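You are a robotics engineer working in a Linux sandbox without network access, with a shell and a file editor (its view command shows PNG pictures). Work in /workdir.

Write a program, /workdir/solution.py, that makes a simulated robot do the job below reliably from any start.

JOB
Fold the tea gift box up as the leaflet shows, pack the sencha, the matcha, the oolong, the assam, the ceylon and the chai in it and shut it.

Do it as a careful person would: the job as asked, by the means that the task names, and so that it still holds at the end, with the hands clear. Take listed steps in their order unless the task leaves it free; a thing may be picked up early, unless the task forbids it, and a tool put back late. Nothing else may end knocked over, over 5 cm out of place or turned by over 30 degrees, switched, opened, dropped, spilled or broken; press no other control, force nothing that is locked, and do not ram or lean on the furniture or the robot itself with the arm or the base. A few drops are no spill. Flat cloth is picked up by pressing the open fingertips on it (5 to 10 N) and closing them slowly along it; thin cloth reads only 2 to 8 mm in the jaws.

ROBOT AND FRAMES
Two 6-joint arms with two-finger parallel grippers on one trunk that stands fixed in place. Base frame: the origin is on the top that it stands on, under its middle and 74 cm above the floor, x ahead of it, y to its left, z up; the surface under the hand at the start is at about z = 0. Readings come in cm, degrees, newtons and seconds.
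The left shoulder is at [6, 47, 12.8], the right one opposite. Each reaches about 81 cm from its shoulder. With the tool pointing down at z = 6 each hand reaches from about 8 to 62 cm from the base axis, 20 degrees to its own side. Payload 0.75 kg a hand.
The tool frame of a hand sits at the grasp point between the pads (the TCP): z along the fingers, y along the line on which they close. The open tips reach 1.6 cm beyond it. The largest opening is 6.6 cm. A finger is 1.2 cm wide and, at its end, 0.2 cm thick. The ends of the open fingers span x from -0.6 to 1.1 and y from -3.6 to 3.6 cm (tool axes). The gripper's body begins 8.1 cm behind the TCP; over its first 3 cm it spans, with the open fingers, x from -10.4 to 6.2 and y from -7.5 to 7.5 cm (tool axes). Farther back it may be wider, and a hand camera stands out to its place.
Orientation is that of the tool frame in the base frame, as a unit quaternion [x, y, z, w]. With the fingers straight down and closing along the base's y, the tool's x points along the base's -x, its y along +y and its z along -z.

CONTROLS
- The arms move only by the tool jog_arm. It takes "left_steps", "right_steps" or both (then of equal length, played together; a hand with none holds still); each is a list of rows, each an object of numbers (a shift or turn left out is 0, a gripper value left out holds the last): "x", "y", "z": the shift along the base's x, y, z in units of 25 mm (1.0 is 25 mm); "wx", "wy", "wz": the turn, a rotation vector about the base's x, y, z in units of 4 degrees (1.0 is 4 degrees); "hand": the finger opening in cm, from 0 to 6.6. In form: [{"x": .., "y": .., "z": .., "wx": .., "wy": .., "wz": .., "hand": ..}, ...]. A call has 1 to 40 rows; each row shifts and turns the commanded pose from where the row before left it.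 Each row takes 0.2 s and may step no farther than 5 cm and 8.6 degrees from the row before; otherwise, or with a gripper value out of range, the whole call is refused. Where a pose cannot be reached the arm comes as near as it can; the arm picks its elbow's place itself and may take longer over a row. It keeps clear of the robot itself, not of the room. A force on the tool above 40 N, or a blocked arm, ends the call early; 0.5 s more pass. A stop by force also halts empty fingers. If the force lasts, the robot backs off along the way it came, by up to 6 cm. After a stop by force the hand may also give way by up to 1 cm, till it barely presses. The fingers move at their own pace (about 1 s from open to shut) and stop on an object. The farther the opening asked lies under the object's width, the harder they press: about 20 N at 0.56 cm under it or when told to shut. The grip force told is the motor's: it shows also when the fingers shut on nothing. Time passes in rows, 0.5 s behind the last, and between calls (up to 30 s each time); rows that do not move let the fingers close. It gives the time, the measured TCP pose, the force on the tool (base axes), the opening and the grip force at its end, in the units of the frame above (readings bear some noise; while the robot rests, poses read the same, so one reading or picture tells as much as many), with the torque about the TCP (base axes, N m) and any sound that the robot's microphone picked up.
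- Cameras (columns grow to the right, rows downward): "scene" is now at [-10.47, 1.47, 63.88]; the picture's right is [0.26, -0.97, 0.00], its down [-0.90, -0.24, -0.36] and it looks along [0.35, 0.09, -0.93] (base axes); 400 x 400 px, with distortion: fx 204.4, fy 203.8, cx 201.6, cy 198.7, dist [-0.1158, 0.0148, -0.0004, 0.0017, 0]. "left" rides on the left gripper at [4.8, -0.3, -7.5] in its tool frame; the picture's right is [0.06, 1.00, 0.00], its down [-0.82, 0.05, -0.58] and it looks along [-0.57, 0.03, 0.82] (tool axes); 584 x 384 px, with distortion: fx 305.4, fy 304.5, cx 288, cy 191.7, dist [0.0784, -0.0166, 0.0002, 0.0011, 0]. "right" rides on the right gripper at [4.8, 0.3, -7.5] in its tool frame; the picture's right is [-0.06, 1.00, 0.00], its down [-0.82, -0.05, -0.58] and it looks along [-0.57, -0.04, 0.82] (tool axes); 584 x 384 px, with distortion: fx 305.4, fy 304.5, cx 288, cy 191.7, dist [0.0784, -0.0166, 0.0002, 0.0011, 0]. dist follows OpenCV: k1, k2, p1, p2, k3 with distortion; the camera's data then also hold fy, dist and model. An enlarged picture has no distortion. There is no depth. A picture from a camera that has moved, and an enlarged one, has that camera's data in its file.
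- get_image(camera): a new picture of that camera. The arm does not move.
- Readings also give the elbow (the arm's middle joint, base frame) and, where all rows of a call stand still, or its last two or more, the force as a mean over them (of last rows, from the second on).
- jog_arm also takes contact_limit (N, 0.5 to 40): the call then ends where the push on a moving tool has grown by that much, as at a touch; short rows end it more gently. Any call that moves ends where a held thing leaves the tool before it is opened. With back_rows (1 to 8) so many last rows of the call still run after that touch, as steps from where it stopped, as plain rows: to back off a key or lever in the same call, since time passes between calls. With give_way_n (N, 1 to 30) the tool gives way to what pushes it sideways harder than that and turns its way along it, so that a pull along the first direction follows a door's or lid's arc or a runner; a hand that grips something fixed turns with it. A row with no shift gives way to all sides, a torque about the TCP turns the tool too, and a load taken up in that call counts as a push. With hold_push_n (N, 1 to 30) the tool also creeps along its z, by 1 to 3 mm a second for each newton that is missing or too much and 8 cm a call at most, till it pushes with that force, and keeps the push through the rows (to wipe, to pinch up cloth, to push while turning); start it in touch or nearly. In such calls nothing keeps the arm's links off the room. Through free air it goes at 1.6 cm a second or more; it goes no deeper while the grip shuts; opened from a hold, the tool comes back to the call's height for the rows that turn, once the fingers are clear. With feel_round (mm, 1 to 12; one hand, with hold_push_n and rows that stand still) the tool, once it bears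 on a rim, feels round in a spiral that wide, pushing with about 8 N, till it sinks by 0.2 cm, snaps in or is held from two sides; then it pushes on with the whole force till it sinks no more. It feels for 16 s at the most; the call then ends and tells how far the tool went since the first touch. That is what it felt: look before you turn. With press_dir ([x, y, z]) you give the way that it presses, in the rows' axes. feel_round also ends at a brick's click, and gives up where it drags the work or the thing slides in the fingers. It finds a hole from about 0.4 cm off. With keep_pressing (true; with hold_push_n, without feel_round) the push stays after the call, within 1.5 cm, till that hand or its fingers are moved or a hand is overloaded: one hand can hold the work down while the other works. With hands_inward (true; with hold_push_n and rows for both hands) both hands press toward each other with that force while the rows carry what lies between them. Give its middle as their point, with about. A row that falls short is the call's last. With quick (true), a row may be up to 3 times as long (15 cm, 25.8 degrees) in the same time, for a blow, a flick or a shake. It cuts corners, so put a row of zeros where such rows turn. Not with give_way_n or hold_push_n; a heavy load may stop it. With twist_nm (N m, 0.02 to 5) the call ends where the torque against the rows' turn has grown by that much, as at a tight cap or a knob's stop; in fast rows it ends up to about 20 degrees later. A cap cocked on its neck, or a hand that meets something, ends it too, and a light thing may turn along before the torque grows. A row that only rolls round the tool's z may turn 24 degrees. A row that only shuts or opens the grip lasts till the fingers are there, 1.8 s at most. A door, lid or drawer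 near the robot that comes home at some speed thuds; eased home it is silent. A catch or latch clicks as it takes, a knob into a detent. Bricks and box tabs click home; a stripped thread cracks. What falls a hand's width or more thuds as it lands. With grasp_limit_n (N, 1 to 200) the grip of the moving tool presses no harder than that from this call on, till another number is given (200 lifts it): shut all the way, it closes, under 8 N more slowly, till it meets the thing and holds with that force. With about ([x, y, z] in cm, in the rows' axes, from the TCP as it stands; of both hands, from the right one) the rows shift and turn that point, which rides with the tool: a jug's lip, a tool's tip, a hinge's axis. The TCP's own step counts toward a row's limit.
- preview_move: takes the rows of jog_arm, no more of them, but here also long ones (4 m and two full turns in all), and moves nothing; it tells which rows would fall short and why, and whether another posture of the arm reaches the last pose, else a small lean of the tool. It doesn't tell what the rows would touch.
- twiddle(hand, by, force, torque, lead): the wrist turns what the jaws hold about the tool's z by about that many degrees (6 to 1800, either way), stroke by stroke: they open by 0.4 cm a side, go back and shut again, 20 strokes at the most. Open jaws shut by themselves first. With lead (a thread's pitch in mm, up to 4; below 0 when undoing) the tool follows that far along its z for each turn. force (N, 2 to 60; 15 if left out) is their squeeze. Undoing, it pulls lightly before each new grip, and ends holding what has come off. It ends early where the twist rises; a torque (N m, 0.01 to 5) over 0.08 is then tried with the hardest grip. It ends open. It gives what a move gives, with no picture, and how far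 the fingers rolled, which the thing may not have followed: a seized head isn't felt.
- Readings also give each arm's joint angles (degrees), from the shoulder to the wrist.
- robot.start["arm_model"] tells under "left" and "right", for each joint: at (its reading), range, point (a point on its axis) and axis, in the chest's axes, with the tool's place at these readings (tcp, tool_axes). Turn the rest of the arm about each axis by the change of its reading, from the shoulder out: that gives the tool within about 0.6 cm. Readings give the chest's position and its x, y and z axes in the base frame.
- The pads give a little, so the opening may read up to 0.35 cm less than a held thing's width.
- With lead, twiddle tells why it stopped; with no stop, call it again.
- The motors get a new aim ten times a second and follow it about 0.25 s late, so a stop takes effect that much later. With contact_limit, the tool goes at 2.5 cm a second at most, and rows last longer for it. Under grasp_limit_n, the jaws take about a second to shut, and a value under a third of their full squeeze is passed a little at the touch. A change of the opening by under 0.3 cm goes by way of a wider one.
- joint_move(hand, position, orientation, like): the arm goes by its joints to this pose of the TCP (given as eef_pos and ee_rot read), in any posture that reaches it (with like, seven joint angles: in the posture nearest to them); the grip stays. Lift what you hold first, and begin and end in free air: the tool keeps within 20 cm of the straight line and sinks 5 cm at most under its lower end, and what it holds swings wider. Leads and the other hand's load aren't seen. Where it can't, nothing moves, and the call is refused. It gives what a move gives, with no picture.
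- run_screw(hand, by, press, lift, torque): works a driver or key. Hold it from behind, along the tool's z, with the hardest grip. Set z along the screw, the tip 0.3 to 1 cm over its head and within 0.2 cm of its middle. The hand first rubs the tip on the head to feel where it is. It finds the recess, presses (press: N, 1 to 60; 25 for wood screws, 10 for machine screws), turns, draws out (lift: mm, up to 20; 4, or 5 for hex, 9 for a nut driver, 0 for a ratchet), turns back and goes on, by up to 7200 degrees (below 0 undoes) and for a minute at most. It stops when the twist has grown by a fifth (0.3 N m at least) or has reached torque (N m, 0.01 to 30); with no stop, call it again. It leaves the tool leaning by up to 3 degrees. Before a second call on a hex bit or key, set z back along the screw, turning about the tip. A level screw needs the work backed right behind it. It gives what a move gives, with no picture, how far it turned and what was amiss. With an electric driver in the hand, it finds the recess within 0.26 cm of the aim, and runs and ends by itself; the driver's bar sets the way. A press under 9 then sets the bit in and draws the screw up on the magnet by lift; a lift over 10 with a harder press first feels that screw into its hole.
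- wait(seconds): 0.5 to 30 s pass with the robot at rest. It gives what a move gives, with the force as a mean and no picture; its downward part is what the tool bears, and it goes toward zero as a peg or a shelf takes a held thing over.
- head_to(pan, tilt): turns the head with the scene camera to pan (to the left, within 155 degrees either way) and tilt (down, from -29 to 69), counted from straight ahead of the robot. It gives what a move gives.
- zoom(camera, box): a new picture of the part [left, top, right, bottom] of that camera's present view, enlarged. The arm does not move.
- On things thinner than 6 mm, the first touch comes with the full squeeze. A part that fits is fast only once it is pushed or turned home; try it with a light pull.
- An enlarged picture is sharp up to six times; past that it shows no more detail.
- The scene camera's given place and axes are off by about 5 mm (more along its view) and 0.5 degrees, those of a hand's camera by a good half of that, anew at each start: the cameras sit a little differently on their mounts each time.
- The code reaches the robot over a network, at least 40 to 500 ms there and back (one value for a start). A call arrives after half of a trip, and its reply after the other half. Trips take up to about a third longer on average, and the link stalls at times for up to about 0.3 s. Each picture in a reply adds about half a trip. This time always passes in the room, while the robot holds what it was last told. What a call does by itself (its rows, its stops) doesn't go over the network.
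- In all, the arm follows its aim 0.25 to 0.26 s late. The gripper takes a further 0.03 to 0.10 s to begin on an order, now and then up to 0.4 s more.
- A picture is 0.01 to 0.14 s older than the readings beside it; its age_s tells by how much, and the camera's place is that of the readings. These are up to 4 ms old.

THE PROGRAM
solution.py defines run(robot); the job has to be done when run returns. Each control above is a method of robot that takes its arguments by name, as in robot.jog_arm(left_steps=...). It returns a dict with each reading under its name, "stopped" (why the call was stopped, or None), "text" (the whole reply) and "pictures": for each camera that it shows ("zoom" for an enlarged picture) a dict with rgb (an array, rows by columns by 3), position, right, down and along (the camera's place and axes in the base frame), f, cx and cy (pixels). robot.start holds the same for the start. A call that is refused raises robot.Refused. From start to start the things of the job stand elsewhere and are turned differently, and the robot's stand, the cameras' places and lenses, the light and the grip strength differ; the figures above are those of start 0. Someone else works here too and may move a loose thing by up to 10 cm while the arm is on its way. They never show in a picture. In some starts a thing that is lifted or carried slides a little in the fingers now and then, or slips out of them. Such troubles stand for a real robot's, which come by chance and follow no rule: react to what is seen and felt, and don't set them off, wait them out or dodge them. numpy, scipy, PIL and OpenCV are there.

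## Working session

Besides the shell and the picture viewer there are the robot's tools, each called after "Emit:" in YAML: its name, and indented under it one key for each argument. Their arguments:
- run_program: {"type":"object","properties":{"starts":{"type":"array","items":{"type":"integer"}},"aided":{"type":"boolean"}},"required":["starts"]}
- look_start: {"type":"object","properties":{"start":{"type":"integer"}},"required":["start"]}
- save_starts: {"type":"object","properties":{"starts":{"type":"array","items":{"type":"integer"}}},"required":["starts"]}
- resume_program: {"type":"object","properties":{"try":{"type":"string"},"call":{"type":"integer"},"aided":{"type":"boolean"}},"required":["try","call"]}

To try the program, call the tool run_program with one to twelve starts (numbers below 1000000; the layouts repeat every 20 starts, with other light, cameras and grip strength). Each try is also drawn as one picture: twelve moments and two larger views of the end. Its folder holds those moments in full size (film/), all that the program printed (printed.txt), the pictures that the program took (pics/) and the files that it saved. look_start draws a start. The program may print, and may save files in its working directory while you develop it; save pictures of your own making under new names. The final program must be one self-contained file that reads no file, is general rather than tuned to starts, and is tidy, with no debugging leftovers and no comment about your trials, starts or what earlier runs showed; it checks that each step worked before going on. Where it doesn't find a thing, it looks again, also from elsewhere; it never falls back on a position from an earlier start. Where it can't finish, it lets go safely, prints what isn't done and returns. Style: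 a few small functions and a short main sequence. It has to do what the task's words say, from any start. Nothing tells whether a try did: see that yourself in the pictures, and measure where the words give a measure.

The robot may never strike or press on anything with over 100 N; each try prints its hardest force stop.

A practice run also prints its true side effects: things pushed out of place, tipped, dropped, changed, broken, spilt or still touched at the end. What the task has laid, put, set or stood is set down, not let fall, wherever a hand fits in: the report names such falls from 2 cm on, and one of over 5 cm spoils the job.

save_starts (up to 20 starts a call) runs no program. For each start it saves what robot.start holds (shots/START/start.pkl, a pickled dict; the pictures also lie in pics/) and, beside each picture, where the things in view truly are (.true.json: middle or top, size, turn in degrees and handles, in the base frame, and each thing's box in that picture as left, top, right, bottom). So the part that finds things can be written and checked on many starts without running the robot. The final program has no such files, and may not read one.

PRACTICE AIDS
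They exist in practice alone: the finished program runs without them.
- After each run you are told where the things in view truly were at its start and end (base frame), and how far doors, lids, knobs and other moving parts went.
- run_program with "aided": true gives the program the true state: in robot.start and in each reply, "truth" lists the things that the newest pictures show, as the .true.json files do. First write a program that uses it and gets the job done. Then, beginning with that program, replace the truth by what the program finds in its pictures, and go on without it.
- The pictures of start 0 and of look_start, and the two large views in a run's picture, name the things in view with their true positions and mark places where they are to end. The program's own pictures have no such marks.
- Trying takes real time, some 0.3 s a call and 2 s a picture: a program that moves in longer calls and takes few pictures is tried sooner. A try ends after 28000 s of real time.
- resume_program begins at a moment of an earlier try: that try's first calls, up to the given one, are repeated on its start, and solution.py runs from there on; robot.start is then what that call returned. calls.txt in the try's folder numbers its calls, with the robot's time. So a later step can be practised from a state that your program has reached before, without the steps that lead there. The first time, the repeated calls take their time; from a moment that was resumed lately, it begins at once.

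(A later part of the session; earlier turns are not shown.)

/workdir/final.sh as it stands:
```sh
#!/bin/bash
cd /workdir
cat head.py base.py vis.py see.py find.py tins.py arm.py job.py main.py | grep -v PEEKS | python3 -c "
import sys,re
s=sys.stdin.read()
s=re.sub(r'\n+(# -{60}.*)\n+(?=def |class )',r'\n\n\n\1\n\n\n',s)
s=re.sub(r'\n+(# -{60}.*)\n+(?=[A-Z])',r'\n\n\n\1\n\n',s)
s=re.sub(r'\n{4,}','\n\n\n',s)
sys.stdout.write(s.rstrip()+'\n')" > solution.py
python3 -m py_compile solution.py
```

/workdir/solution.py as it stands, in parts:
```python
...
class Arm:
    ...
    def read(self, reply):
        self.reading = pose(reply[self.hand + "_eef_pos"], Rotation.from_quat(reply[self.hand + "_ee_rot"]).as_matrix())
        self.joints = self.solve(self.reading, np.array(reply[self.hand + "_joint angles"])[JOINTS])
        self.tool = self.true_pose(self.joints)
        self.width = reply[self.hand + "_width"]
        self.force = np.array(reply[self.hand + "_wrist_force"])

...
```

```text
start 184: the program ran to its end; ended at 662 s after 281 calls; force stops 0; side effects: none; picture: runs/093_start184/film.png
truly, at the start (base frame, cm): tea gift box middle [17.0, 12.6, 0.2], turned -99.0 degrees; sencha middle [3.3, 30.6, 1.0], turned -120.0 degrees; tea gift box inside top [17.2, 12.6, 0.3], turned -99.0 degrees; matcha middle [4.3, -11.2, 1.0], turned -93.0 degrees; oolong middle [14.0, 30.2, 1.0], turned -107.0 degrees; assam middle [11.0, -11.3, 1.0], turned -81.0 degrees; ceylon middle [22.3, 29.3, 1.0], turned -107.0 degrees; chai middle [19.3, -9.5, 1.0], turned -67.0 degrees; orange t-shirt middle [41.0, 52.3, 2.2], its own corners (two of the hem, then the upper outer ends) [[38.7, 57.3, 0.3], [41.6, 51.9, 0.2], [34.8, 49.1, 0.1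], [52.5, 56.7, 0.2]], the middle of its top edge [44.5, 47.8, 0.2], 22% lying open; tea gift box left back ear middle [27.4, 21.5, 0.2], turned to 0.0 degrees (shut 90.0, open 0.0); tea gift box left lid wing middle [35.9, 19.1, 0.2], turned to 0.0 degrees (shut 90.0, open 0.0); teal shorts middle [16.4, 70.5, 1.8], its own corners (two of the hem, then the upper outer ends) [[10.8, 71.4, 0.1], [20.5, 72.1, 0.1], [27.8, 71.3, 0.2], [20.8, 67.9, 0.1]], the middle of its top edge [28.2, 65.2, 0.6], 41% lying open; tea gift box left side middle [18.7, 22.9, 0.2], turned to -0.0 degrees (shut 90.0, open 0.0)
truly, at the end (base frame, cm): tea gift box middle [14.1, 10.6, 0.2], turned -93.0 degrees; tea gift box inside top [14.2, 10.6, 0.3], turned -93.0 degrees; tea gift box left side middle [14.4, 18.7, 2.4], turned to 89.7 degrees (shut 90.0, open 0.0); tea gift box left lid wing middle [14.9, 18.2, 2.7], turned to 92.3 degrees (shut 90.0, open 0.0); tea gift box left back ear middle [20.7, 15.9, 2.4], turned to 89.4 degrees (shut 90.0, open 0.0); orange t-shirt middle [41.0, 52.3, 2.2], its own corners (two of the hem, then the upper outer ends) [[38.7, 57.3, 0.3], [41.6, 51.9, 0.2], [34.8, 49.1, 0.1], [52.5, 56.7, 0.2]], the middle of its top edge [44.5, 47.8, 0.2], 22% lying open; tea gift box back wall middle [20.8, 10.2, 2.4], turned to 87.4 degrees (shut 90.0, open 0.0); tea gift box lid middle [14.8, 10.5, 4.4], turned to 95.1 degrees (shut 90.0, open 0.0); tea gift box wall top middle [7.7, 10.9, 4.7], turned to 85.5 degrees (shut 90.0, open 0.0); tea gift box lid flap middle [8.5, 10.8, 2.3], turned to 84.5 degrees (shut 90.0, open 0.0); tea gift box inner wall middle [8.1, 10.9, 2.5], turned to 93.6 degrees (shut 90.0, open 0.0); tea gift box front wall middle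 [7.4, 10.9, 2.4], turned to 89.4 degrees (shut 90.0, open 0.0); tea gift box right side middle [13.7, 2.4, 2.4], turned to 89.7 degrees (shut 90.0, open 0.0); tea gift box right lid wing middle [14.2, 3.0, 2.7], turned to 93.3 degrees (shut 90.0, open 0.0); tea gift box right back ear middle [20.1, 4.7, 2.4], turned to 89.4 degrees (shut 90.0, open 0.0); teal shorts middle [16.4, 70.5, 1.8], its own corners (two of the hem, then the upper outer ends) [[10.8, 71.4, 0.1], [20.5, 72.1, 0.1], [27.8, 71.3, 0.2], [20.8, 67.9, 0.1]], the middle of its top edge [28.2, 65.2, 0.6], 41% lying open
truly, parts that move: tea gift box left back ear turns from 90 (shut) to 0 (open) degrees: 0 at the start, -28.2 to 94.8 on the way, 89.4 at the end; tea gift box left lid wing turns from 90 (shut) to 0 (open) degrees: 0 at the start, 0 to 165 on the way, 92.3 at the end; tea gift box left side turns from 90 (shut) to 0 (open) degrees: -0 at the start, -0 to 146.8 on the way, 89.7 at the end; tea gift box right side turns from 90 (shut) to 0 (open) degrees: -0 at the start, -0 to 144.1 on the way, 89.7 at the end; tea gift box right front ear turns from 90 (shut) to 0 (open) degrees: -0 at the start, -22 to 116.6 on the way, 89.6 at the end; tea gift box left front ear turns from 90 (shut) to 0 (open) degrees: -0 at the start, -27.9 to 116 on the way, 89.6 at the end; tea gift box right back ear turns from 90 (shut) to 0 (open) degrees: 0 at the start, -22 to 94.2 on the way, 89.4 at the end; tea gift box front wall turns from 90 (shut) to 0 (open) degrees: -0 at the start, -0 to 90.5 on the way, 89.4 at the end
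```

```bash
cd /workdir; cp job.py old/job_v093.py; cp arm.py old/arm_v093.py; ./final.sh; cp solution.py old/final_v093.py; for r in runs/093_start*; do echo "$(basename $r): $(grep -E '^!!|STOP|TEXT|BAD|== put_back|== back_off|== press_lid|FAILURE' $r/log.txt | grep -v 'held thing' | cut -c1-95 | tr '\n' ';') lifts=$(grep -c '== lift_ear' $r/log.txt) picks=$(grep -c '== pick_tin' $r/log.txt) shuts=$(grep -c '== shut_lid' $r/log.txt) side=$(grep 'side look' $r/log.txt | awk '{printf "%.1f ",$3}')"; done; grep -B8 -A12 "passed its limit" runs/093_start173/log.txt | cut -c1-170
```

```text
093_start172:  lifts=2 picks=6 shuts=1 side=95.7 
093_start173:   STOP stopped in row 14 (right hand): the force on the tool passed its limit at 40 N (the read;!! wedge_side left: a move was stopped;== back_off left #32; lifts=2 picks=6 shuts=1 side=95.3 
093_start174:  lifts=1 picks=6 shuts=1 side=95.0 
093_start175:  lifts=1 picks=6 shuts=1 side=96.3 
093_start176: == put_back left #171; lifts=2 picks=6 shuts=1 side=93.7 
093_start177:  lifts=1 picks=6 shuts=1 side=94.0 
093_start178:  lifts=1 picks=6 shuts=1 side=96.7 
093_start179:  lifts=1 picks=6 shuts=1 side=96.7 
093_start180:  lifts=1 picks=6 shuts=1 side=96.4 
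093_start181:  lifts=1 picks=6 shuts=1 side=97.0 
093_start182:  lifts=1 picks=6 shuts=1 side=96.3 
093_start184:  lifts=1 picks=6 shuts=1 side=96.3 
#24 37s  l 9.0,9.4,1.1 e -0.3,-0.1,0.1 F 1,1,10 | 
#25 39s  l 9.0,9.0,1.1 e 0.0,-0.1,0.1 F -2,13,4 | 
#26 42s  l 7.8,8.2,3.4 e -0.6,-0.5,-0.1 F 5,5,-1 | x=16.3 LBE=47 LS=7
#27 44s  l 11.0,12.9,2.8 e -0.0,-0.1,0.2 F -6,2,0 w3.2 | LBE=21 LS=2
#28 look  | off LBE=-3 | unseen 
#29 46s  l 10.9,12.8,2.8 e -0.1,-0.2,0.1 F -5,2,1 w3.2 | 
#30 cal left shift 0.0,0.0,-0.1,0.3,-0.1,-0.2 stray -0.0,0.0,-0.0,0.0,-0.0,-0.1
#31 51s  l 6.0,11.0,1.2 e 1.0,0.3,-0.0 F 9,-1,0 w3.2 | LBE=34
  STOP stopped in row 14 (right hand): the force on the tool passed its limit at 40 N (the readings are from after the stop); the commanded pose is now the m
#32 54s  l 3.2,8.9,4.0 e 0.0,0.0,0.0 F 1,2,1 w3.2 | x=16.1 y=4.5 yaw=-5 LBE=19 LS=60
!! wedge_side left: a move was stopped
== back_off left #32
#33 56s  l 5.2,11.9,10.5 e 0.2,-0.3,-0.0 F -1,-1,-4 w5.2 | y=4.0 LS=33
#34 58s  r 3.8,-6.2,6.6 e -0.2,0.1,-0.6 F 2,6,-3 w3.2 | y=3.1 yaw=-3
#35 60s  l 5.1,29.4,12.2 e 0.1,-0.1,0.2 F 5,-2,1 w5.2 | r 11.5,-27.8,12.1 e -0.2,0.3,0.1 F 4,4,-1 w3.2 | 
#38 look  | off LS=-2 | unseen 
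== wedge_side left #38
#39 67s  r 3.3,-2.7,0.2 e -0.2,0.3,-0.1 F -0,-0,28 | y=3.5 yaw=-4
#40 70s  l 0.8,12.8,1.8 e -0.1,-0.1,-0.5 F 1,-0,3 w3.2 | 
#41 71s  l 0.6,12.8,1.7 e -0.3,0.0,-0.5 F 3,-2,1 w3.2 | 
#42 72s  l 0.6,12.9,1.7 e -0.3,0.1,-0.6 F -0,0,-3 w3.2 | 
```

```bash
cd /workdir && wc solution.py && awk 'length>121{print FILENAME": "FNR": "length}' solution.py; python3 -m pyflakes solution.py 2>&1 | head; grep -n -i "truth\|pickle\|open(\|log(\|trace(\|PEEK\|print(" solution.py; python3 - <<'E'
import ast,re
s=open('/workdir/solution.py').read(); t=ast.parse(s)
names=[n.name for n in ast.walk(t) if isinstance(n,(ast.FunctionDef,ast.ClassDef))]+[x.id for n in t.body if isinstance(n,ast.Assign) for tg in n.targets for x in ast.walk(tg) if isinstance(x,ast.Name)]
print('unused:',[n for n in names if len(re.findall(r'\b'+n+r'\b',s))<2])
for n in ast.walk(t):
    if isinstance(n,ast.FunctionDef):
        st={x.id for x in ast.walk(n) if isinstance(x,ast.Name) and isinstance(x.ctx,ast.Store)}|{a.arg for a in n.args.args}; ld={x.id for x in ast.walk(n) if isinstance(x,ast.Name) and isinstance(x.ctx,ast.Load)}
        if st-ld-{'_'}: print(n.name,st-ld)
print(sorted(((n.end_lineno-n.lineno+1,n.name) for n in ast.walk(t) if isinstance(n,ast.FunctionDef)),reverse=True)[:6])
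E
sed -n 1,25p solution.py
```

```text
 1605 10339 78619 solution.py
python3.13: No module named pyflakes
161:        red, green, blue = cv2.split(np.log(cv2.GaussianBlur(self.rgb.astype(np.float32), (0, 0), 0.7) + 6))
427:    plan = np.log(cv2.GaussianBlur(plan.astype(np.float32), (0, 0), 0.7) + 4)
1601:        print("The box is folded, packed and shut.")
1605:        print(f"Stopped: {trouble}. Not done: {', '.join(todo)}.")
unused: ['run']
[(58, 'fit_box'), (30, 'find_discs'), (28, 'box_panels'), (25, 'fit_folds'), (23, 'roll_front'), (23, 'raise_front')]
"""Folds the tea gift box up as its leaflet shows, packs the six tins in it and shuts it.

A model of the box, with one angle for each crease, is fitted to the pictures after every step, and the hands'
ways are laid out on that model. Lengths are in cm, angles in degrees, forces in newtons.
"""
import re
from collections import namedtuple
from contextlib import suppress
from itertools import product

import cv2
import numpy as np
from scipy.linalg import block_diag
from scipy.ndimage import gaussian_filter1d, map_coordinates, maximum_filter1d
from scipy.optimize import least_squares, linear_sum_assignment
from scipy.spatial.transform import Rotation

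SIDE = {"left": 1, "right": -1}
UP = np.array([0.0, 0.0, 1.0])


# ---------------------------------------------------------------- geometry


def unit(v):
```

Emit:
run_program:
  starts: [203,205,206,207,208,209,210,211,213,215,217,218]
  aided: false

```text
start 203: the program ran to its end; ended at 633 s after 286 calls; force stops 0; side effects: none; picture: runs/094_start203/film.png
truly, at the start (base frame, cm): tea gift box middle [16.7, 10.5, 0.2], turned -98.0 degrees; sencha middle [2.3, 25.8, 1.0], turned -123.0 degrees; tea gift box inside top [16.9, 10.5, 0.3], turned -98.0 degrees; matcha middle [7.5, -11.5, 1.0], turned -82.0 degrees; oolong middle [14.7, 29.8, 1.0], turned -76.0 degrees; assam middle [13.6, -12.5, 1.0], turned -77.0 degrees; ceylon middle [22.4, 29.1, 1.0], turned -108.0 degrees; chai middle [23.2, -11.6, 1.0], turned -100.0 degrees; orange t-shirt middle [41.0, 52.3, 2.2], its own corners (two of the hem, then the upper outer ends) [[38.7, 57.3, 0.3], [41.6, 51.9, 0.2], [34.8, 49.1, 0.1], [52.5, 56.7, 0.2]], the middle of its top edge [44.5, 47.8, 0.2], 22% lying open; tea gift box left back ear middle [27.0, 19.6, 0.2], turned to 0.0 degrees (shut 90.0, open 0.0); tea gift box left side middle [18.2, 20.8, 0.2], turned to -0.0 degrees (shut 90.0, open 0.0); tea gift box left front ear middle [9.1, 22.1, 0.2], turned to -0.0 degrees (shut 90.0, open 0.0); tea gift box left lid wing middle [35.5, 17.3, 0.2], turned to 0.0 degrees (shut 90.0, open 0.0); tea gift box back wall middle [25.5, 9.3, 0.2], turned to 0.0 degrees (shut 90.0, open 0.0)
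truly, at the end (base frame, cm): tea gift box middle [15.3, 10.0, 0.2], turned -92.0 degrees; tea gift box inside top [15.5, 10.0, 0.3], turned -92.0 degrees; tea gift box left side middle [15.5, 18.2, 2.4], turned to 89.4 degrees (shut 90.0, open 0.0); tea gift box left lid wing middle [16.0, 17.5, 2.8], turned to 96.3 degrees (shut 90.0, open 0.0); orange t-shirt middle [41.0, 52.3, 2.2], its own corners (two of the hem, then the upper outer ends) [[38.7, 57.3, 0.3], [41.6, 51.9, 0.2], [34.8, 49.1, 0.1], [52.5, 56.7, 0.2]], the middle of its top edge [44.5, 47.8, 0.2], 22% lying open; tea gift box back wall middle [22.0, 9.8, 2.4], turned to 87.4 degrees (shut 90.0, open 0.0); tea gift box lid middle [16.0, 10.0, 4.5], turned to 94.3 degrees (shut 90.0, open 0.0); tea gift box wall top middle [8.9, 10.2, 4.7], turned to 87.3 degrees (shut 90.0, open 0.0); tea gift box lid flap middle [9.8, 10.1, 2.5], turned to 85.3 degrees (shut 90.0, open 0.0); tea gift box right side middle [15.1, 1.8, 2.4], turned to 89.5 degrees (shut 90.0, open 0.0); tea gift box inner wall middle [9.3, 10.2, 2.5], turned to 91.8 degrees (shut 90.0, open 0.0); tea gift box right lid wing middle [15.5, 2.4, 2.8], turned to 95.7 degrees (shut 90.0, open 0.0); tea gift box front wall middle [8.6, 10.2, 2.4], turned to 89.3 degrees (shut 90.0, open 0.0); tea gift box right back ear middle [21.5, 4.2, 2.4], turned to 89.7 degrees (shut 90.0, open 0.0); teal shorts middle [16.4, 70.5, 1.8], its own corners (two of the hem, then the upper outer ends) [[10.8, 71.4, 0.1], [20.5, 72.1, 0.1], [27.8, 71.3, 0.2], [20.8, 67.9, 0.1]], the middle of its top edge [28.2, 65.2, 0.6], 41% lying open; box leaflet middle [54.4, 6.6, 13.3], turned -96.0 degrees
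truly, parts that move: tea gift box left back ear turns from 90 (shut) to 0 (open) degrees: 0 at the start, -28.6 to 92.9 on the way, 89.4 at the end; tea gift box left side turns from 90 (shut) to 0 (open) degrees: -0 at the start, -0 to 147 on the way, 89.4 at the end; tea gift box left front ear turns from 90 (shut) to 0 (open) degrees: -0 at the start, -28.7 to 115.4 on the way, 89.6 at the end; tea gift box left lid wing turns from 90 (shut) to 0 (open) degrees: 0 at the start, 0 to 172 on the way, 96.3 at the end; tea gift box back wall turns from 90 (shut) to 0 (open) degrees: 0 at the start, -2.6 to 90.6 on the way, 87.4 at the end; tea gift box right side turns from 90 (shut) to 0 (open) degrees: -0 at the start, -0 to 141 on the way, 89.5 at the end; tea gift box right front ear turns from 90 (shut) to 0 (open) degrees: -0 at the start, -13.7 to 104.3 on the way, 89.6 at the end; tea gift box right back ear turns from 90 (shut) to 0 (open) degrees: 0 at the start, -13.6 to 95.1 on the way, 89.7 at the end
The box is folded, packed and shut.

start 205: the program ran to its end; ended at 699 s after 280 calls; force stops 0; side effects: none; picture: runs/094_start205/film.png
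truly, at the start (base frame, cm): tea gift box middle [16.5, 7.5, 0.2], turned -92.0 degrees; sencha middle [4.4, 29.5, 1.0], turned -81.0 degrees; tea gift box inside top [16.7, 7.5, 0.3], turned -92.0 degrees; matcha middle [6.1, -16.0, 1.0], turned -83.0 degrees; oolong middle [11.8, 29.3, 1.0], turned -83.0 degrees; assam middle [13.6, -16.3, 1.0], turned -69.0 degrees; ceylon middle [22.0, 29.3, 1.0], turned -86.0 degrees; chai middle [24.0, -9.5, 1.0], turned -85.0 degrees; orange t-shirt middle [41.0, 52.3, 2.2], its own corners (two of the hem, then the upper outer ends) [[38.7, 57.3, 0.3], [41.6, 51.9, 0.2], [34.8, 49.1, 0.1], [52.5, 56.7, 0.2]], the middle of its top edge [44.5, 47.8, 0.2], 22% lying open; tea gift box left back ear middle [25.7, 17.5, 0.2], turned to 0.0 degrees (shut 90.0, open 0.0); tea gift box left side middle [16.9, 17.9, 0.2], turned to -0.0 degrees (shut 90.0, open 0.0); tea gift box left lid wing middle [34.4, 16.2, 0.2], turned to 0.0 degrees (shut 90.0, open 0.0); tea gift box left front ear middle [7.7, 18.2, 0.2], turned to -0.0 degrees (shut 90.0, open 0.0)
truly, at the end (base frame, cm): tea gift box middle [14.8, 10.4, 0.2], turned -98.0 degrees; tea gift box inside top [14.9, 10.4, 0.3], turned -98.0 degrees; tea gift box left side middle [15.8, 18.5, 2.4], turned to 89.1 degrees (shut 90.0, open 0.0); tea gift box left lid wing middle [16.0, 17.8, 2.9], turned to 96.2 degrees (shut 90.0, open 0.0); orange t-shirt middle [41.0, 52.3, 2.2], its own corners (two of the hem, then the upper outer ends) [[38.7, 57.3, 0.3], [41.6, 51.9, 0.2], [34.8, 49.1, 0.1], [52.5, 56.7, 0.2]], the middle of its top edge [44.5, 47.8, 0.2], 22% lying open; tea gift box back wall middle [21.4, 9.5, 2.4], turned to 90.0 degrees (shut 90.0, open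 0.0); tea gift box lid middle [15.3, 10.3, 4.6], turned to 90.9 degrees (shut 90.0, open 0.0); tea gift box wall top middle [8.5, 11.2, 4.7], turned to 87.5 degrees (shut 90.0, open 0.0); tea gift box lid flap middle [9.2, 11.1, 2.6], turned to 89.3 degrees (shut 90.0, open 0.0); tea gift box inner wall middle [8.8, 11.2, 2.5], turned to 91.6 degrees (shut 90.0, open 0.0); tea gift box right back ear middle [20.3, 4.0, 2.4], turned to 89.6 degrees (shut 90.0, open 0.0); tea gift box front wall middle [8.1, 11.3, 2.4], turned to 89.3 degrees (shut 90.0, open 0.0); tea gift box right side middle [13.7, 2.3, 2.4], turned to 89.1 degrees (shut 90.0, open 0.0); tea gift box right lid wing middle [14.0, 2.9, 2.9], turned to 97.7 degrees (shut 90.0, open 0.0); box leaflet middle [52.1, 6.3, 13.3], turned -93.0 degrees; teal shorts middle [16.4, 70.5, 1.8], its own corners (two of the hem, then the upper outer ends) [[10.8, 71.4, 0.1], [20.5, 72.1, 0.1], [27.8, 71.3, 0.2], [20.8, 67.9, 0.1]], the middle of its top edge [28.2, 65.2, 0.6], 41% lying open
truly, parts that move: tea gift box left back ear turns from 90 (shut) to 0 (open) degrees: 0 at the start, -27.9 to 91 on the way, 89.6 at the end; tea gift box left side turns from 90 (shut) to 0 (open) degrees: -0 at the start, -0 to 146.8 on the way, 89.1 at the end; tea gift box left lid wing turns from 90 (shut) to 0 (open) degrees: 0 at the start, 0 to 172 on the way, 96.2 at the end; tea gift box left front ear turns from 90 (shut) to 0 (open) degrees: -0 at the start, -27.9 to 115.2 on the way, 89.6 at the end; tea gift box right side turns from 90 (shut) to 0 (open) degrees: -0 at the start, -0 to 144.6 on the way, 89.1 at the end; tea gift box right front ear turns from 90 (shut) to 0 (open) degrees: -0 at the start,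 -23.1 to 115.8 on the way, 89.6 at the end; tea gift box right back ear turns from 90 (shut) to 0 (open) degrees: 0 at the start, -23.1 to 94.3 on the way, 89.6 at the end; tea gift box front wall turns from 90 (shut) to 0 (open) degrees: -0 at the start, -0 to 90.5 on the way, 89.3 at the end
The box is folded, packed and shut.

start 206: the program ran to its end; ended at 613 s after 291 calls; force stops 0; side effects: none; picture: runs/094_start206/film.png
truly, at the start (base frame, cm): tea gift box middle [16.9, 10.7, 0.2], turned -95.0 degrees; sencha middle [3.0, 26.8, 1.0], turned -63.0 degrees; tea gift box inside top [17.1, 10.7, 0.3], turned -95.0 degrees; matcha middle [3.5, -14.9, 1.0], turned -103.0 degrees; oolong middle [11.7, 28.1, 1.0], turned -81.0 degrees; assam middle [12.5, -12.1, 1.0], turned -74.0 degrees; ceylon middle [19.5, 28.7, 1.0], turned -100.0 degrees; chai middle [23.7, -11.3, 1.0], turned -108.0 degrees; orange t-shirt middle [41.0, 52.3, 2.2], its own corners (two of the hem, then the upper outer ends) [[38.7, 57.3, 0.3], [41.6, 51.9, 0.2], [34.8, 49.1, 0.1], [52.5, 56.7, 0.2]], the middle of its top edge [44.5, 47.8, 0.2], 22% lying open; tea gift box left back ear middle [26.7, 20.3, 0.2], turned to 0.0 degrees (shut 90.0, open 0.0); tea gift box left lid wing middle [35.3, 18.5, 0.2], turned to 0.0 degrees (shut 90.0, open 0.0); tea gift box left side middle [17.8, 21.1, 0.2], turned to -0.0 degrees (shut 90.0, open 0.0); tea gift box left front ear middle [8.7, 21.9, 0.2], turned to -0.0 degrees (shut 90.0, open 0.0); tea gift box back wall middle [25.8, 9.9, 0.2], turned to 0.0 degrees (shut 90.0, open 0.0); tea gift box lid middle [34.2, 9.2, 0.2], turned to 0.0 degrees (shut 90.0, open 0.0); box leaflet middle [52.9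, 7.5, 13.4], turned -95.0 degrees
truly, at the end (base frame, cm): tea gift box middle [12.8, 9.7, 0.2], turned -96.0 degrees; tea gift box inside top [13.0, 9.6, 0.3], turned -96.0 degrees; tea gift box left lid wing middle [14.0, 17.3, 3.0], turned to 90.4 degrees (shut 90.0, open 0.0); tea gift box left side middle [13.7, 17.8, 2.4], turned to 89.2 degrees (shut 90.0, open 0.0); orange t-shirt middle [41.0, 52.3, 2.2], its own corners (two of the hem, then the upper outer ends) [[38.7, 57.3, 0.3], [41.6, 51.9, 0.2], [34.8, 49.1, 0.1], [52.5, 56.7, 0.2]], the middle of its top edge [44.5, 47.8, 0.2], 22% lying open; tea gift box back wall middle [19.6, 9.0, 2.4], turned to 87.2 degrees (shut 90.0, open 0.0); tea gift box lid middle [13.5, 9.6, 4.6], turned to 92.9 degrees (shut 90.0, open 0.0); tea gift box right back ear middle [18.6, 3.4, 2.4], turned to 89.3 degrees (shut 90.0, open 0.0); tea gift box right side middle [12.0, 1.5, 2.4], turned to 89.2 degrees (shut 90.0, open 0.0); tea gift box right lid wing middle [12.5, 2.1, 3.0], turned to 96.1 degrees (shut 90.0, open 0.0); tea gift box wall top middle [6.5, 10.3, 4.7], turned to 84.6 degrees (shut 90.0, open 0.0); tea gift box lid flap middle [7.3, 10.2, 2.8], turned to 86.6 degrees (shut 90.0, open 0.0); tea gift box inner wall middle [6.9, 10.3, 2.5], turned to 94.4 degrees (shut 90.0, open 0.0); tea gift box front wall middle [6.2, 10.3, 2.4], turned to 89.4 degrees (shut 90.0, open 0.0); box leaflet middle [52.7, 9.9, 13.3], turned -98.0 degrees; teal shorts middle [16.4, 70.5, 1.8], its own corners (two of the hem, then the upper outer ends) [[10.8, 71.4, 0.1], [20.5, 72.1, 0.1], [27.8, 71.3, 0.2], [20.8, 67.9, 0.1]], the middle of its top edge [28.2, 65.2, 0.6], 41% lying open
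truly, parts that move: tea gift box left back ear turns from 90 (shut) to 0 (open) degrees: 0 at the start, -27.5 to 92.8 on the way, 89.5 at the end; tea gift box left lid wing turns from 90 (shut) to 0 (open) degrees: 0 at the start, 0 to 162.1 on the way, 90.4 at the end; tea gift box left side turns from 90 (shut) to 0 (open) degrees: -0 at the start, -0 to 145.8 on the way, 89.2 at the end; tea gift box left front ear turns from 90 (shut) to 0 (open) degrees: -0 at the start, -26.9 to 115.4 on the way, 89.6 at the end; tea gift box back wall turns from 90 (shut) to 0 (open) degrees: 0 at the start, -3.8 to 90.5 on the way, 87.2 at the end; tea gift box lid turns from 90 (shut) to 0 (open) degrees: 0 at the start, -0.4 to 92.9 on the way, 92.9 at the end; tea gift box right side turns from 90 (shut) to 0 (open) degrees: -0 at the start, -0 to 142.1 on the way, 89.2 at the end; tea gift box right front ear turns from 90 (shut) to 0 (open) degrees: -0 at the start, -16.6 to 104.5 on the way, 89.6 at the end
The box is folded, packed and shut.

start 207: the program ran to its end; ended at 612 s after 287 calls; force stops 0; side effects: none; picture: runs/094_start207/film.png
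truly, at the start (base frame, cm): tea gift box middle [16.6, 5.7, 0.2], turned -84.0 degrees; sencha middle [3.4, 27.6, 1.0], turned -98.0 degrees; tea gift box inside top [16.8, 5.7, 0.3], turned -84.0 degrees; matcha middle [5.9, -13.3, 1.0], turned -79.0 degrees; oolong middle [10.5, 30.5, 1.0], turned -99.0 degrees; assam middle [14.9, -16.3, 1.0], turned -77.0 degrees; ceylon middle [24.3, 29.9, 1.0], turned -110.0 degrees; chai middle [23.1, -14.2, 1.0], turned -89.0 degrees; orange t-shirt middle [41.0, 52.3, 2.2], its own corners (two of the hem, then the upper outer ends) [[38.7, 57.3, 0.3], [41.6, 51.9, 0.2], [34.8, 49.1, 0.1], [52.5, 56.7, 0.2]], the middle of its top edge [44.5, 47.8, 0.2], 22% lying open; teal shorts middle [16.4, 70.5, 1.8], its own corners (two of the hem, then the upper outer ends) [[10.8, 71.4, 0.1], [20.5, 72.1, 0.1], [27.8, 71.3, 0.2], [20.8, 67.9, 0.1]], the middle of its top edge [28.2, 65.2, 0.6], 41% lying open; tea gift box left lid wing middle [33.1, 16.9, 0.2], turned to 0.0 degrees (shut 90.0, open 0.0); tea gift box left back ear middle [24.3, 17.0, 0.2], turned to 0.0 degrees (shut 90.0, open 0.0); tea gift box left side middle [15.5, 16.0, 0.2], turned to -0.0 degrees (shut 90.0, open 0.0); box leaflet middle [52.6, 9.5, 13.4], turned -84.0 degrees
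truly, at the end (base frame, cm): tea gift box middle [13.3, 8.8, 0.2], turned -96.0 degrees; tea gift box inside top [13.5, 8.8, 0.3], turned -96.0 degrees; tea gift box left side middle [14.2, 16.9, 2.4], turned to 89.5 degrees (shut 90.0, open 0.0); tea gift box left lid wing middle [14.6, 16.4, 2.7], turned to 91.8 degrees (shut 90.0, open 0.0); orange t-shirt middle [41.0, 52.3, 2.2], its own corners (two of the hem, then the upper outer ends) [[38.7, 57.3, 0.3], [41.6, 51.9, 0.2], [34.8, 49.1, 0.1], [52.5, 56.7, 0.2]], the middle of its top edge [44.5, 47.8, 0.2], 22% lying open; tea gift box back wall middle [20.1, 8.1, 2.4], turned to 87.5 degrees (shut 90.0, open 0.0); tea gift box lid middle [14.0, 8.7, 4.4], turned to 94.6 degrees (shut 90.0, open 0.0); tea gift box right back ear middle [19.0, 2.5, 2.4], turned to 89.7 degrees (shut 90.0, open 0.0); tea gift box right side middle [12.5, 0.7, 2.4], turned to 89.5 degrees (shut 90.0, open 0.0); tea gift box right lid wing middle [13.0, 1.2, 2.7], turned to 93.1 degrees (shut 90.0, open 0.0); tea gift box wall top middle [7.0, 9.5, 4.7], turned to 87.1 degrees (shut 90.0, open 0.0); tea gift box lid flap middle [7.8, 9.4, 2.4], turned to 85.0 degrees (shut 90.0, open 0.0); tea gift box inner wall middle [7.4, 9.4, 2.5], turned to 92.0 degrees (shut 90.0, open 0.0); tea gift box front wall middle [6.7, 9.5, 2.4], turned to 89.3 degrees (shut 90.0, open 0.0); box leaflet middle [51.2, 10.8, 13.3], turned -88.0 degrees; teal shorts middle [16.4, 70.5, 1.8], its own corners (two of the hem, then the upper outer ends) [[10.8, 71.4, 0.1], [20.5, 72.1, 0.1], [27.8, 71.3, 0.2], [20.8, 67.9, 0.1]], the middle of its top edge [28.2, 65.2, 0.6], 41% lying open
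truly, parts that move: tea gift box left lid wing turns from 90 (shut) to 0 (open) degrees: 0 at the start, 0 to 165.6 on the way, 91.8 at the end; tea gift box left back ear turns from 90 (shut) to 0 (open) degrees: 0 at the start, -27.8 to 93.1 on the way, 89.5 at the end; tea gift box left side turns from 90 (shut) to 0 (open) degrees: -0 at the start, -0 to 146.2 on the way, 89.5 at the end; tea gift box right side turns from 90 (shut) to 0 (open) degrees: -0 at the start, -0 to 140.3 on the way, 89.5 at the end; tea gift box right front ear turns from 90 (shut) to 0 (open) degrees: -0 at the start, -12.2 to 103.9 on the way, 89.6 at the end; tea gift box left front ear turns from 90 (shut) to 0 (open) degrees: -0 at the start, -27.8 to 114.7 on the way, 89.6 at the end; tea gift box right back ear turns from 90 (shut) to 0 (open) degrees: 0 at the start, -12.2 to 94.5 on the way, 89.7 at the end; tea gift box front wall turns from 90 (shut) to 0 (open) degrees: -0 at the start, -0 to 90.5 on the way, 89.3 at the end
The box is folded, packed and shut.

start 208: the program ran to its end; ended at 689 s after 290 calls; force stops 0; side effects: none; picture: runs/094_start208/film.png
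truly, at the start (base frame, cm): tea gift box middle [17.1, 5.5, 0.2], turned -86.0 degrees; sencha middle [2.6, 26.2, 1.0], turned -108.0 degrees; tea gift box inside top [17.2, 5.5, 0.3], turned -86.0 degrees; matcha middle [3.7, -11.7, 1.0], turned -113.0 degrees; oolong middle [10.8, 28.7, 1.0], turned -96.0 degrees; assam middle [14.5, -12.0, 1.0], turned -71.0 degrees; ceylon middle [19.0, 29.8, 1.0], turned -54.0 degrees; chai middle [21.1, -15.9, 1.0], turned -88.0 degrees; orange t-shirt middle [41.0, 52.3, 2.2], its own corners (two of the hem, then the upper outer ends) [[38.7, 57.3, 0.3], [41.6, 51.9, 0.2], [34.8, 49.1, 0.1], [52.5, 56.7, 0.2]], the middle of its top edge [44.5, 47.8, 0.2], 22% lying open; teal shorts middle [16.4, 70.5, 1.8], its own corners (two of the hem, then the upper outer ends) [[10.8, 71.4, 0.1], [20.5, 72.1, 0.1], [27.8, 71.3, 0.2], [20.8, 67.9, 0.1]], the middle of its top edge [28.2, 65.2, 0.6], 41% lying open; tea gift box left lid wing middle [33.9, 16.2, 0.2], turned to 0.0 degrees (shut 90.0, open 0.0); tea gift box left back ear middle [25.1, 16.5, 0.2], turned to 0.0 degrees (shut 90.0, open 0.0)
truly, at the end (base frame, cm): tea gift box middle [13.8, 10.5, 0.2], turned -96.0 degrees; tea gift box inside top [13.9, 10.5, 0.3], turned -96.0 degrees; tea gift box left lid wing middle [15.0, 18.1, 2.9], turned to 90.2 degrees (shut 90.0, open 0.0); tea gift box left side middle [14.6, 18.7, 2.4], turned to 89.3 degrees (shut 90.0, open 0.0); orange t-shirt middle [41.0, 52.3, 2.2], its own corners (two of the hem, then the upper outer ends) [[38.7, 57.3, 0.3], [41.6, 51.9, 0.2], [34.8, 49.1, 0.1], [52.5, 56.7, 0.2]], the middle of its top edge [44.5, 47.8, 0.2], 22% lying open; tea gift box back wall middle [20.5, 9.9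, 2.4], turned to 87.3 degrees (shut 90.0, open 0.0); tea gift box lid middle [14.5, 10.5, 4.6], turned to 93.6 degrees (shut 90.0, open 0.0); tea gift box wall top middle [7.4, 11.1, 4.7], turned to 87.8 degrees (shut 90.0, open 0.0); tea gift box lid flap middle [8.3, 11.1, 2.7], turned to 86.0 degrees (shut 90.0, open 0.0); tea gift box inner wall middle [7.8, 11.1, 2.5], turned to 91.3 degrees (shut 90.0, open 0.0); tea gift box front wall middle [7.1, 11.2, 2.4], turned to 89.3 degrees (shut 90.0, open 0.0); tea gift box right back ear middle [19.5, 4.3, 2.4], turned to 89.4 degrees (shut 90.0, open 0.0); tea gift box right side middle [13.0, 2.4, 2.4], turned to 89.3 degrees (shut 90.0, open 0.0); tea gift box right lid wing middle [13.5, 3.0, 2.9], turned to 96.5 degrees (shut 90.0, open 0.0); box leaflet middle [51.6, 11.0, 13.3], turned -91.0 degrees; teal shorts middle [16.4, 70.5, 1.8], its own corners (two of the hem, then the upper outer ends) [[10.8, 71.4, 0.1], [20.5, 72.1, 0.1], [27.8, 71.3, 0.2], [20.8, 67.9, 0.1]], the middle of its top edge [28.2, 65.2, 0.6], 41% lying open
truly, parts that move: tea gift box left lid wing turns from 90 (shut) to 0 (open) degrees: 0 at the start, 0 to 161.9 on the way, 90.2 at the end; tea gift box left back ear turns from 90 (shut) to 0 (open) degrees: 0 at the start, -40.6 to 93.7 on the way, 89.3 at the end; tea gift box left side turns from 90 (shut) to 0 (open) degrees: -0 at the start, -0 to 149.8 on the way, 89.3 at the end; tea gift box right side turns from 90 (shut) to 0 (open) degrees: -0 at the start, -0 to 142.4 on the way, 89.3 at the end; tea gift box right front ear turns from 90 (shut) to 0 (open) degrees: -0 at the start, -17.3 to 105 on the way, 89.6 at the end; tea gift box left front ear turns from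 90 (shut) to 0 (open) degrees: -0 at the start, -40.7 to 115 on the way, 89.6 at the end; tea gift box right back ear turns from 90 (shut) to 0 (open) degrees: 0 at the start, -17.2 to 95.1 on the way, 89.4 at the end; tea gift box front wall turns from 90 (shut) to 0 (open) degrees: -0 at the start, -0 to 90.5 on the way, 89.3 at the end
The box is folded, packed and shut.

start 209: the program ran to its end; ended at 614 s after 280 calls; force stops 0; side effects: none; picture: runs/094_start209/film.png
truly, at the start (base frame, cm): tea gift box middle [16.4, 7.4, 0.2], turned -87.0 degrees; sencha middle [3.6, 28.0, 1.0], turned -62.0 degrees; tea gift box inside top [16.6, 7.4, 0.3], turned -87.0 degrees; matcha middle [4.8, -10.9, 1.0], turned -66.0 degrees; oolong middle [12.0, 28.9, 1.0], turned -84.0 degrees; assam middle [11.6, -16.0, 1.0], turned -84.0 degrees; ceylon middle [19.9, 25.7, 1.0], turned -79.0 degrees; chai middle [24.8, -14.8, 1.0], turned -73.0 degrees; tea gift box right back ear middle [25.9, -2.5, 0.2], turned to 0.0 degrees (shut 90.0, open 0.0); tea gift box right lid wing middle [34.5, -0.9, 0.2], turned to 0.0 degrees (shut 90.0, open 0.0); tea gift box back wall middle [25.3, 7.9, 0.2], turned to 0.0 degrees (shut 90.0, open 0.0); tea gift box lid middle [33.7, 8.4, 0.2], turned to 0.0 degrees (shut 90.0, open 0.0); tea gift box right side middle [17.0, -3.0, 0.2], turned to -0.0 degrees (shut 90.0, open 0.0); tea gift box lid flap middle [41.6, 8.9, 0.2], turned to -0.1 degrees (shut 90.0, open 0.0); box leaflet middle [52.5, 9.5, 13.4], turned -87.0 degrees; tea gift box left lid wing middle [33.4, 17.8, 0.2], turned to 0.0 degrees (shut 90.0, open 0.0)
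truly, at the end (base frame, cm): tea gift box middle [13.8, 9.2, 0.2], turned -96.0 degrees; tea gift box inside top [14.0, 9.2, 0.3], turned -96.0 degrees; tea gift box left side middle [14.6, 17.4, 2.4], turned to 89.7 degrees (shut 90.0, open 0.0); tea gift box left lid wing middle [15.0, 16.8, 2.7], turned to 92.3 degrees (shut 90.0, open 0.0); tea gift box left back ear middle [20.6, 14.2, 2.4], turned to 90.2 degrees (shut 90.0, open 0.0); orange t-shirt middle [41.0, 52.4, 2.2], its own corners (two of the hem, then the upper outer ends) [[38.6, 57.4, 0.3], [41.6, 51.9, 0.2], [34.8, 49.1, 0.1], [52.5, 56.7, 0.2]], the middle of its top edge [44.5, 47.8, 0.2], 22% lying open; tea gift box back wall middle [20.5, 8.6, 2.4], turned to 87.4 degrees (shut 90.0, open 0.0); tea gift box lid middle [14.5, 9.2, 4.4], turned to 94.6 degrees (shut 90.0, open 0.0); tea gift box right back ear middle [19.5, 3.0, 2.4], turned to 89.9 degrees (shut 90.0, open 0.0); tea gift box right side middle [13.0, 1.1, 2.4], turned to 89.7 degrees (shut 90.0, open 0.0); tea gift box right lid wing middle [13.5, 1.7, 2.8], turned to 95.6 degrees (shut 90.0, open 0.0); tea gift box wall top middle [7.5, 9.9, 4.7], turned to 85.7 degrees (shut 90.0, open 0.0); tea gift box lid flap middle [8.3, 9.8, 2.4], turned to 85.0 degrees (shut 90.0, open 0.0); tea gift box inner wall middle [7.8, 9.8, 2.5], turned to 93.4 degrees (shut 90.0, open 0.0); tea gift box front wall middle [7.1, 9.9, 2.4], turned to 89.4 degrees (shut 90.0, open 0.0); box leaflet middle [51.1, 9.8, 13.3], turned -89.0 degrees
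truly, parts that move: tea gift box right back ear turns from 90 (shut) to 0 (open) degrees: 0 at the start, -20.7 to 95.1 on the way, 89.9 at the end; tea gift box right lid wing turns from 90 (shut) to 0 (open) degrees: 0 at the start, 0 to 172 on the way, 95.6 at the end; tea gift box back wall turns from 90 (shut) to 0 (open) degrees: 0 at the start, -3.2 to 90.6 on the way, 87.4 at the end; tea gift box lid turns from 90 (shut) to 0 (open) degrees: 0 at the start, -0.5 to 94.6 on the way, 94.6 at the end; tea gift box right side turns from 90 (shut) to 0 (open) degrees: -0 at the start, -0 to 143.7 on the way, 89.7 at the end; tea gift box lid flap turns from 90 (shut) to 0 (open) degrees: -0.1 at the start, -0.1 to 122.3 on the way, 85 at the end; tea gift box left lid wing turns from 90 (shut) to 0 (open) degrees: 0 at the start, 0 to 165.7 on the way, 92.3 at the end; tea gift box left side turns from 90 (shut) to 0 (open) degrees: -0 at the start, -0 to 146.2 on the way, 89.7 at the end
The box is folded, packed and shut.

start 210: the program ran to its end; ended at 654 s after 279 calls; force stops 0; side effects: none; picture: runs/094_start210/film.png
truly, at the start (base frame, cm): tea gift box middle [16.5, 8.0, 0.2], turned -90.0 degrees; sencha middle [5.9, 25.7, 1.0], turned -73.0 degrees; tea gift box inside top [16.7, 8.0, 0.3], turned -90.0 degrees; matcha middle [2.5, -12.1, 1.0], turned -83.0 degrees; oolong middle [15.5, 25.8, 1.0], turned -90.0 degrees; assam middle [12.7, -16.3, 1.0], turned -68.0 degrees; ceylon middle [23.2, 29.3, 1.0], turned -72.0 degrees; chai middle [19.8, -10.7, 1.0], turned -57.0 degrees; tea gift box right back ear middle [25.4, -2.4, 0.2], turned to 0.0 degrees (shut 90.0, open 0.0); tea gift box right lid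 wing middle [34.1, -1.4, 0.2], turned to 0.0 degrees (shut 90.0, open 0.0); tea gift box back wall middle [25.5, 8.0, 0.2], turned to 0.0 degrees (shut 90.0, open 0.0); tea gift box lid middle [33.9, 8.0, 0.2], turned to 0.0 degrees (shut 90.0, open 0.0); tea gift box right side middle [16.5, -2.4, 0.2], turned to -0.0 degrees (shut 90.0, open 0.0); orange t-shirt middle [41.0, 52.4, 2.2], its own corners (two of the hem, then the upper outer ends) [[38.6, 57.4, 0.3], [41.6, 51.9, 0.2], [34.8, 49.1, 0.1], [52.5, 56.7, 0.2]], the middle of its top edge [44.5, 47.8, 0.2], 22% lying open; tea gift box lid flap middle [41.8, 8.0, 0.2], turned to -0.1 degrees (shut 90.0, open 0.0); box leaflet middle [52.7, 8.0, 13.4], turned -90.0 degrees
truly, at the end (base frame, cm): tea gift box middle [13.5, 9.7, 0.2], turned -95.0 degrees; tea gift box inside top [13.7, 9.7, 0.3], turned -95.0 degrees; tea gift box left side middle [14.3, 17.8, 2.4], turned to 89.7 degrees (shut 90.0, open 0.0); tea gift box left lid wing middle [14.7, 17.2, 2.7], turned to 93.2 degrees (shut 90.0, open 0.0); tea gift box left back ear middle [20.3, 14.7, 2.4], turned to 90.5 degrees (shut 90.0, open 0.0); orange t-shirt middle [41.0, 52.4, 2.2], its own corners (two of the hem, then the upper outer ends) [[38.6, 57.4, 0.3], [41.6, 51.9, 0.2], [34.8, 49.1, 0.1], [52.5, 56.7, 0.2]], the middle of its top edge [44.5, 47.8, 0.2], 22% lying open; tea gift box back wall middle [20.3, 9.1, 2.4], turned to 87.4 degrees (shut 90.0, open 0.0); tea gift box lid middle [14.2, 9.6, 4.4], turned to 94.6 degrees (shut 90.0, open 0.0); tea gift box right back ear middle [19.3, 3.5, 2.4], turned to 90.1 degrees (shut 90.0, open 0.0); tea gift box right side middle [12.8, 1.6, 2.4], turned to 89.7 degrees (shut 90.0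, open 0.0); tea gift box wall top middle [7.2, 10.3, 4.7], turned to 87.0 degrees (shut 90.0, open 0.0); tea gift box right lid wing middle [13.3, 2.2, 2.8], turned to 96.8 degrees (shut 90.0, open 0.0); tea gift box lid flap middle [8.0, 10.2, 2.4], turned to 85.0 degrees (shut 90.0, open 0.0); tea gift box inner wall middle [7.6, 10.2, 2.5], turned to 92.1 degrees (shut 90.0, open 0.0); tea gift box front wall middle [6.9, 10.3, 2.4], turned to 89.3 degrees (shut 90.0, open 0.0); box leaflet middle [52.1, 8.2, 13.3], turned -90.0 degrees
truly, parts that move: tea gift box right back ear turns from 90 (shut) to 0 (open) degrees: 0 at the start, -14.9 to 95 on the way, 90.1 at the end; tea gift box right lid wing turns from 90 (shut) to 0 (open) degrees: 0 at the start, 0 to 172 on the way, 96.8 at the end; tea gift box back wall turns from 90 (shut) to 0 (open) degrees: 0 at the start, -2.3 to 90.7 on the way, 87.4 at the end; tea gift box lid turns from 90 (shut) to 0 (open) degrees: 0 at the start, -0.5 to 94.6 on the way, 94.6 at the end; tea gift box right side turns from 90 (shut) to 0 (open) degrees: -0 at the start, -0 to 141.6 on the way, 89.7 at the end; tea gift box lid flap turns from 90 (shut) to 0 (open) degrees: -0.1 at the start, -0.1 to 114.9 on the way, 85 at the end; tea gift box left side turns from 90 (shut) to 0 (open) degrees: -0 at the start, -0 to 147.9 on the way, 89.7 at the end; tea gift box left front ear turns from 90 (shut) to 0 (open) degrees: -0 at the start, -32.5 to 114 on the way, 89.6 at the end
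The box is folded, packed and shut.

start 211: the program ran to its end; ended at 672 s after 298 calls; force stops 1, the hardest at 40 N; side effects: none; picture: runs/094_start211/film.png
truly, at the start (base frame, cm): tea gift box middle [17.5, 3.8, 0.2], turned -98.0 degrees; sencha middle [7.2, 28.4, 1.0], turned -105.0 degrees; tea gift box inside top [17.6, 3.8, 0.3], turned -98.0 degrees; matcha middle [3.5, -15.3, 1.0], turned -119.0 degrees; oolong middle [13.8, 29.3, 1.0], turned -90.0 degrees; assam middle [13.1, -15.5, 1.0], turned -81.0 degrees; ceylon middle [19.6, 28.6, 1.0], turned -100.0 degrees; chai middle [21.5, -15.5, 1.0], turned -62.0 degrees; tea gift box back wall middle [26.3, 2.6, 0.2], turned to 0.0 degrees (shut 90.0, open 0.0); tea gift box lid middle [34.6, 1.4, 0.2], turned to 0.0 degrees (shut 90.0, open 0.0); tea gift box right back ear middle [24.7, -7.7, 0.2], turned to 0.0 degrees (shut 90.0, open 0.0); tea gift box right lid wing middle [33.5, -8.0, 0.2], turned to 0.0 degrees (shut 90.0, open 0.0); tea gift box left lid wing middle [36.2, 10.6, 0.2], turned to 0.0 degrees (shut 90.0, open 0.0); tea gift box left back ear middle [27.7, 12.9, 0.2], turned to 0.0 degrees (shut 90.0, open 0.0); tea gift box right side middle [16.0, -6.5, 0.2], turned to -0.0 degrees (shut 90.0, open 0.0); tea gift box lid flap middle [42.5, 0.2, 0.2], turned to -0.1 degrees (shut 90.0, open 0.0)
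truly, at the end (base frame, cm): tea gift box middle [14.7, 10.3, 0.2], turned -97.0 degrees; tea gift box inside top [14.9, 10.3, 0.3], turned -97.0 degrees; tea gift box left side middle [15.7, 18.4, 2.4], turned to 89.4 degrees (shut 90.0, open 0.0); tea gift box left lid wing middle [16.1, 17.8, 2.8], turned to 93.6 degrees (shut 90.0, open 0.0); tea gift box left back ear middle [21.7, 15.1, 2.4], turned to 89.5 degrees (shut 90.0, open 0.0); orange t-shirt middle [41.0, 52.4, 2.2], its own corners (two of the hem, then the upper outer ends) [[38.6, 57.4, 0.3], [41.6, 51.9, 0.2], [34.8, 49.1, 0.1], [52.5, 56.7, 0.2]], the middle of its top edge [44.5, 47.8, 0.2], 22% lying open; tea gift box lid middle [15.4, 10.2, 4.5], turned to 94.2 degrees (shut 90.0, open 0.0); tea gift box back wall middle [21.4, 9.5, 2.4], turned to 87.3 degrees (shut 90.0, open 0.0); tea gift box wall top middle [8.4, 11.1, 4.7], turned to 86.5 degrees (shut 90.0, open 0.0); tea gift box lid flap middle [9.2, 11.0, 2.5], turned to 85.4 degrees (shut 90.0, open 0.0); tea gift box inner wall middle [8.8, 11.1, 2.5], turned to 92.5 degrees (shut 90.0, open 0.0); tea gift box right back ear middle [20.3, 4.0, 2.4], turned to 89.5 degrees (shut 90.0, open 0.0); tea gift box right side middle [13.7, 2.2, 2.4], turned to 89.4 degrees (shut 90.0, open 0.0); tea gift box front wall middle [8.1, 11.2, 2.4], turned to 89.3 degrees (shut 90.0, open 0.0); tea gift box right lid wing middle [14.3, 2.8, 2.8], turned to 96.0 degrees (shut 90.0, open 0.0); teal shorts middle [16.3, 70.5, 1.8], its own corners (two of the hem, then the upper outer ends) [[10.8, 71.4, 0.1], [20.4, 72.1, 0.1], [27.8, 71.3, 0.2], [20.8, 67.9, 0.1]], the middle of its top edge [28.2, 65.2, 0.6], 41% lying open
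truly, parts that move: tea gift box back wall turns from 90 (shut) to 0 (open) degrees: 0 at the start, -1.8 to 90.6 on the way, 87.3 at the end; tea gift box lid turns from 90 (shut) to 0 (open) degrees: 0 at the start, -0.5 to 94.2 on the way, 94.2 at the end; tea gift box right back ear turns from 90 (shut) to 0 (open) degrees: 0 at the start, -15.5 to 95.2 on the way, 89.5 at the end; tea gift box right lid wing turns from 90 (shut) to 0 (open) degrees: 0 at the start, 0 to 172 on the way, 96 at the end; tea gift box left lid wing turns from 90 (shut) to 0 (open) degrees: 0 at the start, 0 to 167.7 on the way, 93.6 at the end; tea gift box left back ear turns from 90 (shut) to 0 (open) degrees: 0 at the start, -22.7 to 91.5 on the way, 89.5 at the end; tea gift box right side turns from 90 (shut) to 0 (open) degrees: -0 at the start, -0 to 141.8 on the way, 89.4 at the end; tea gift box lid flap turns from 90 (shut) to 0 (open) degrees: -0.1 at the start, -0.1 to 116.2 on the way, 85.4 at the end
The box is folded, packed and shut.

start 213: the program ran to its end; ended at 596 s after 285 calls; force stops 0; side effects: none; picture: runs/094_start213/film.png
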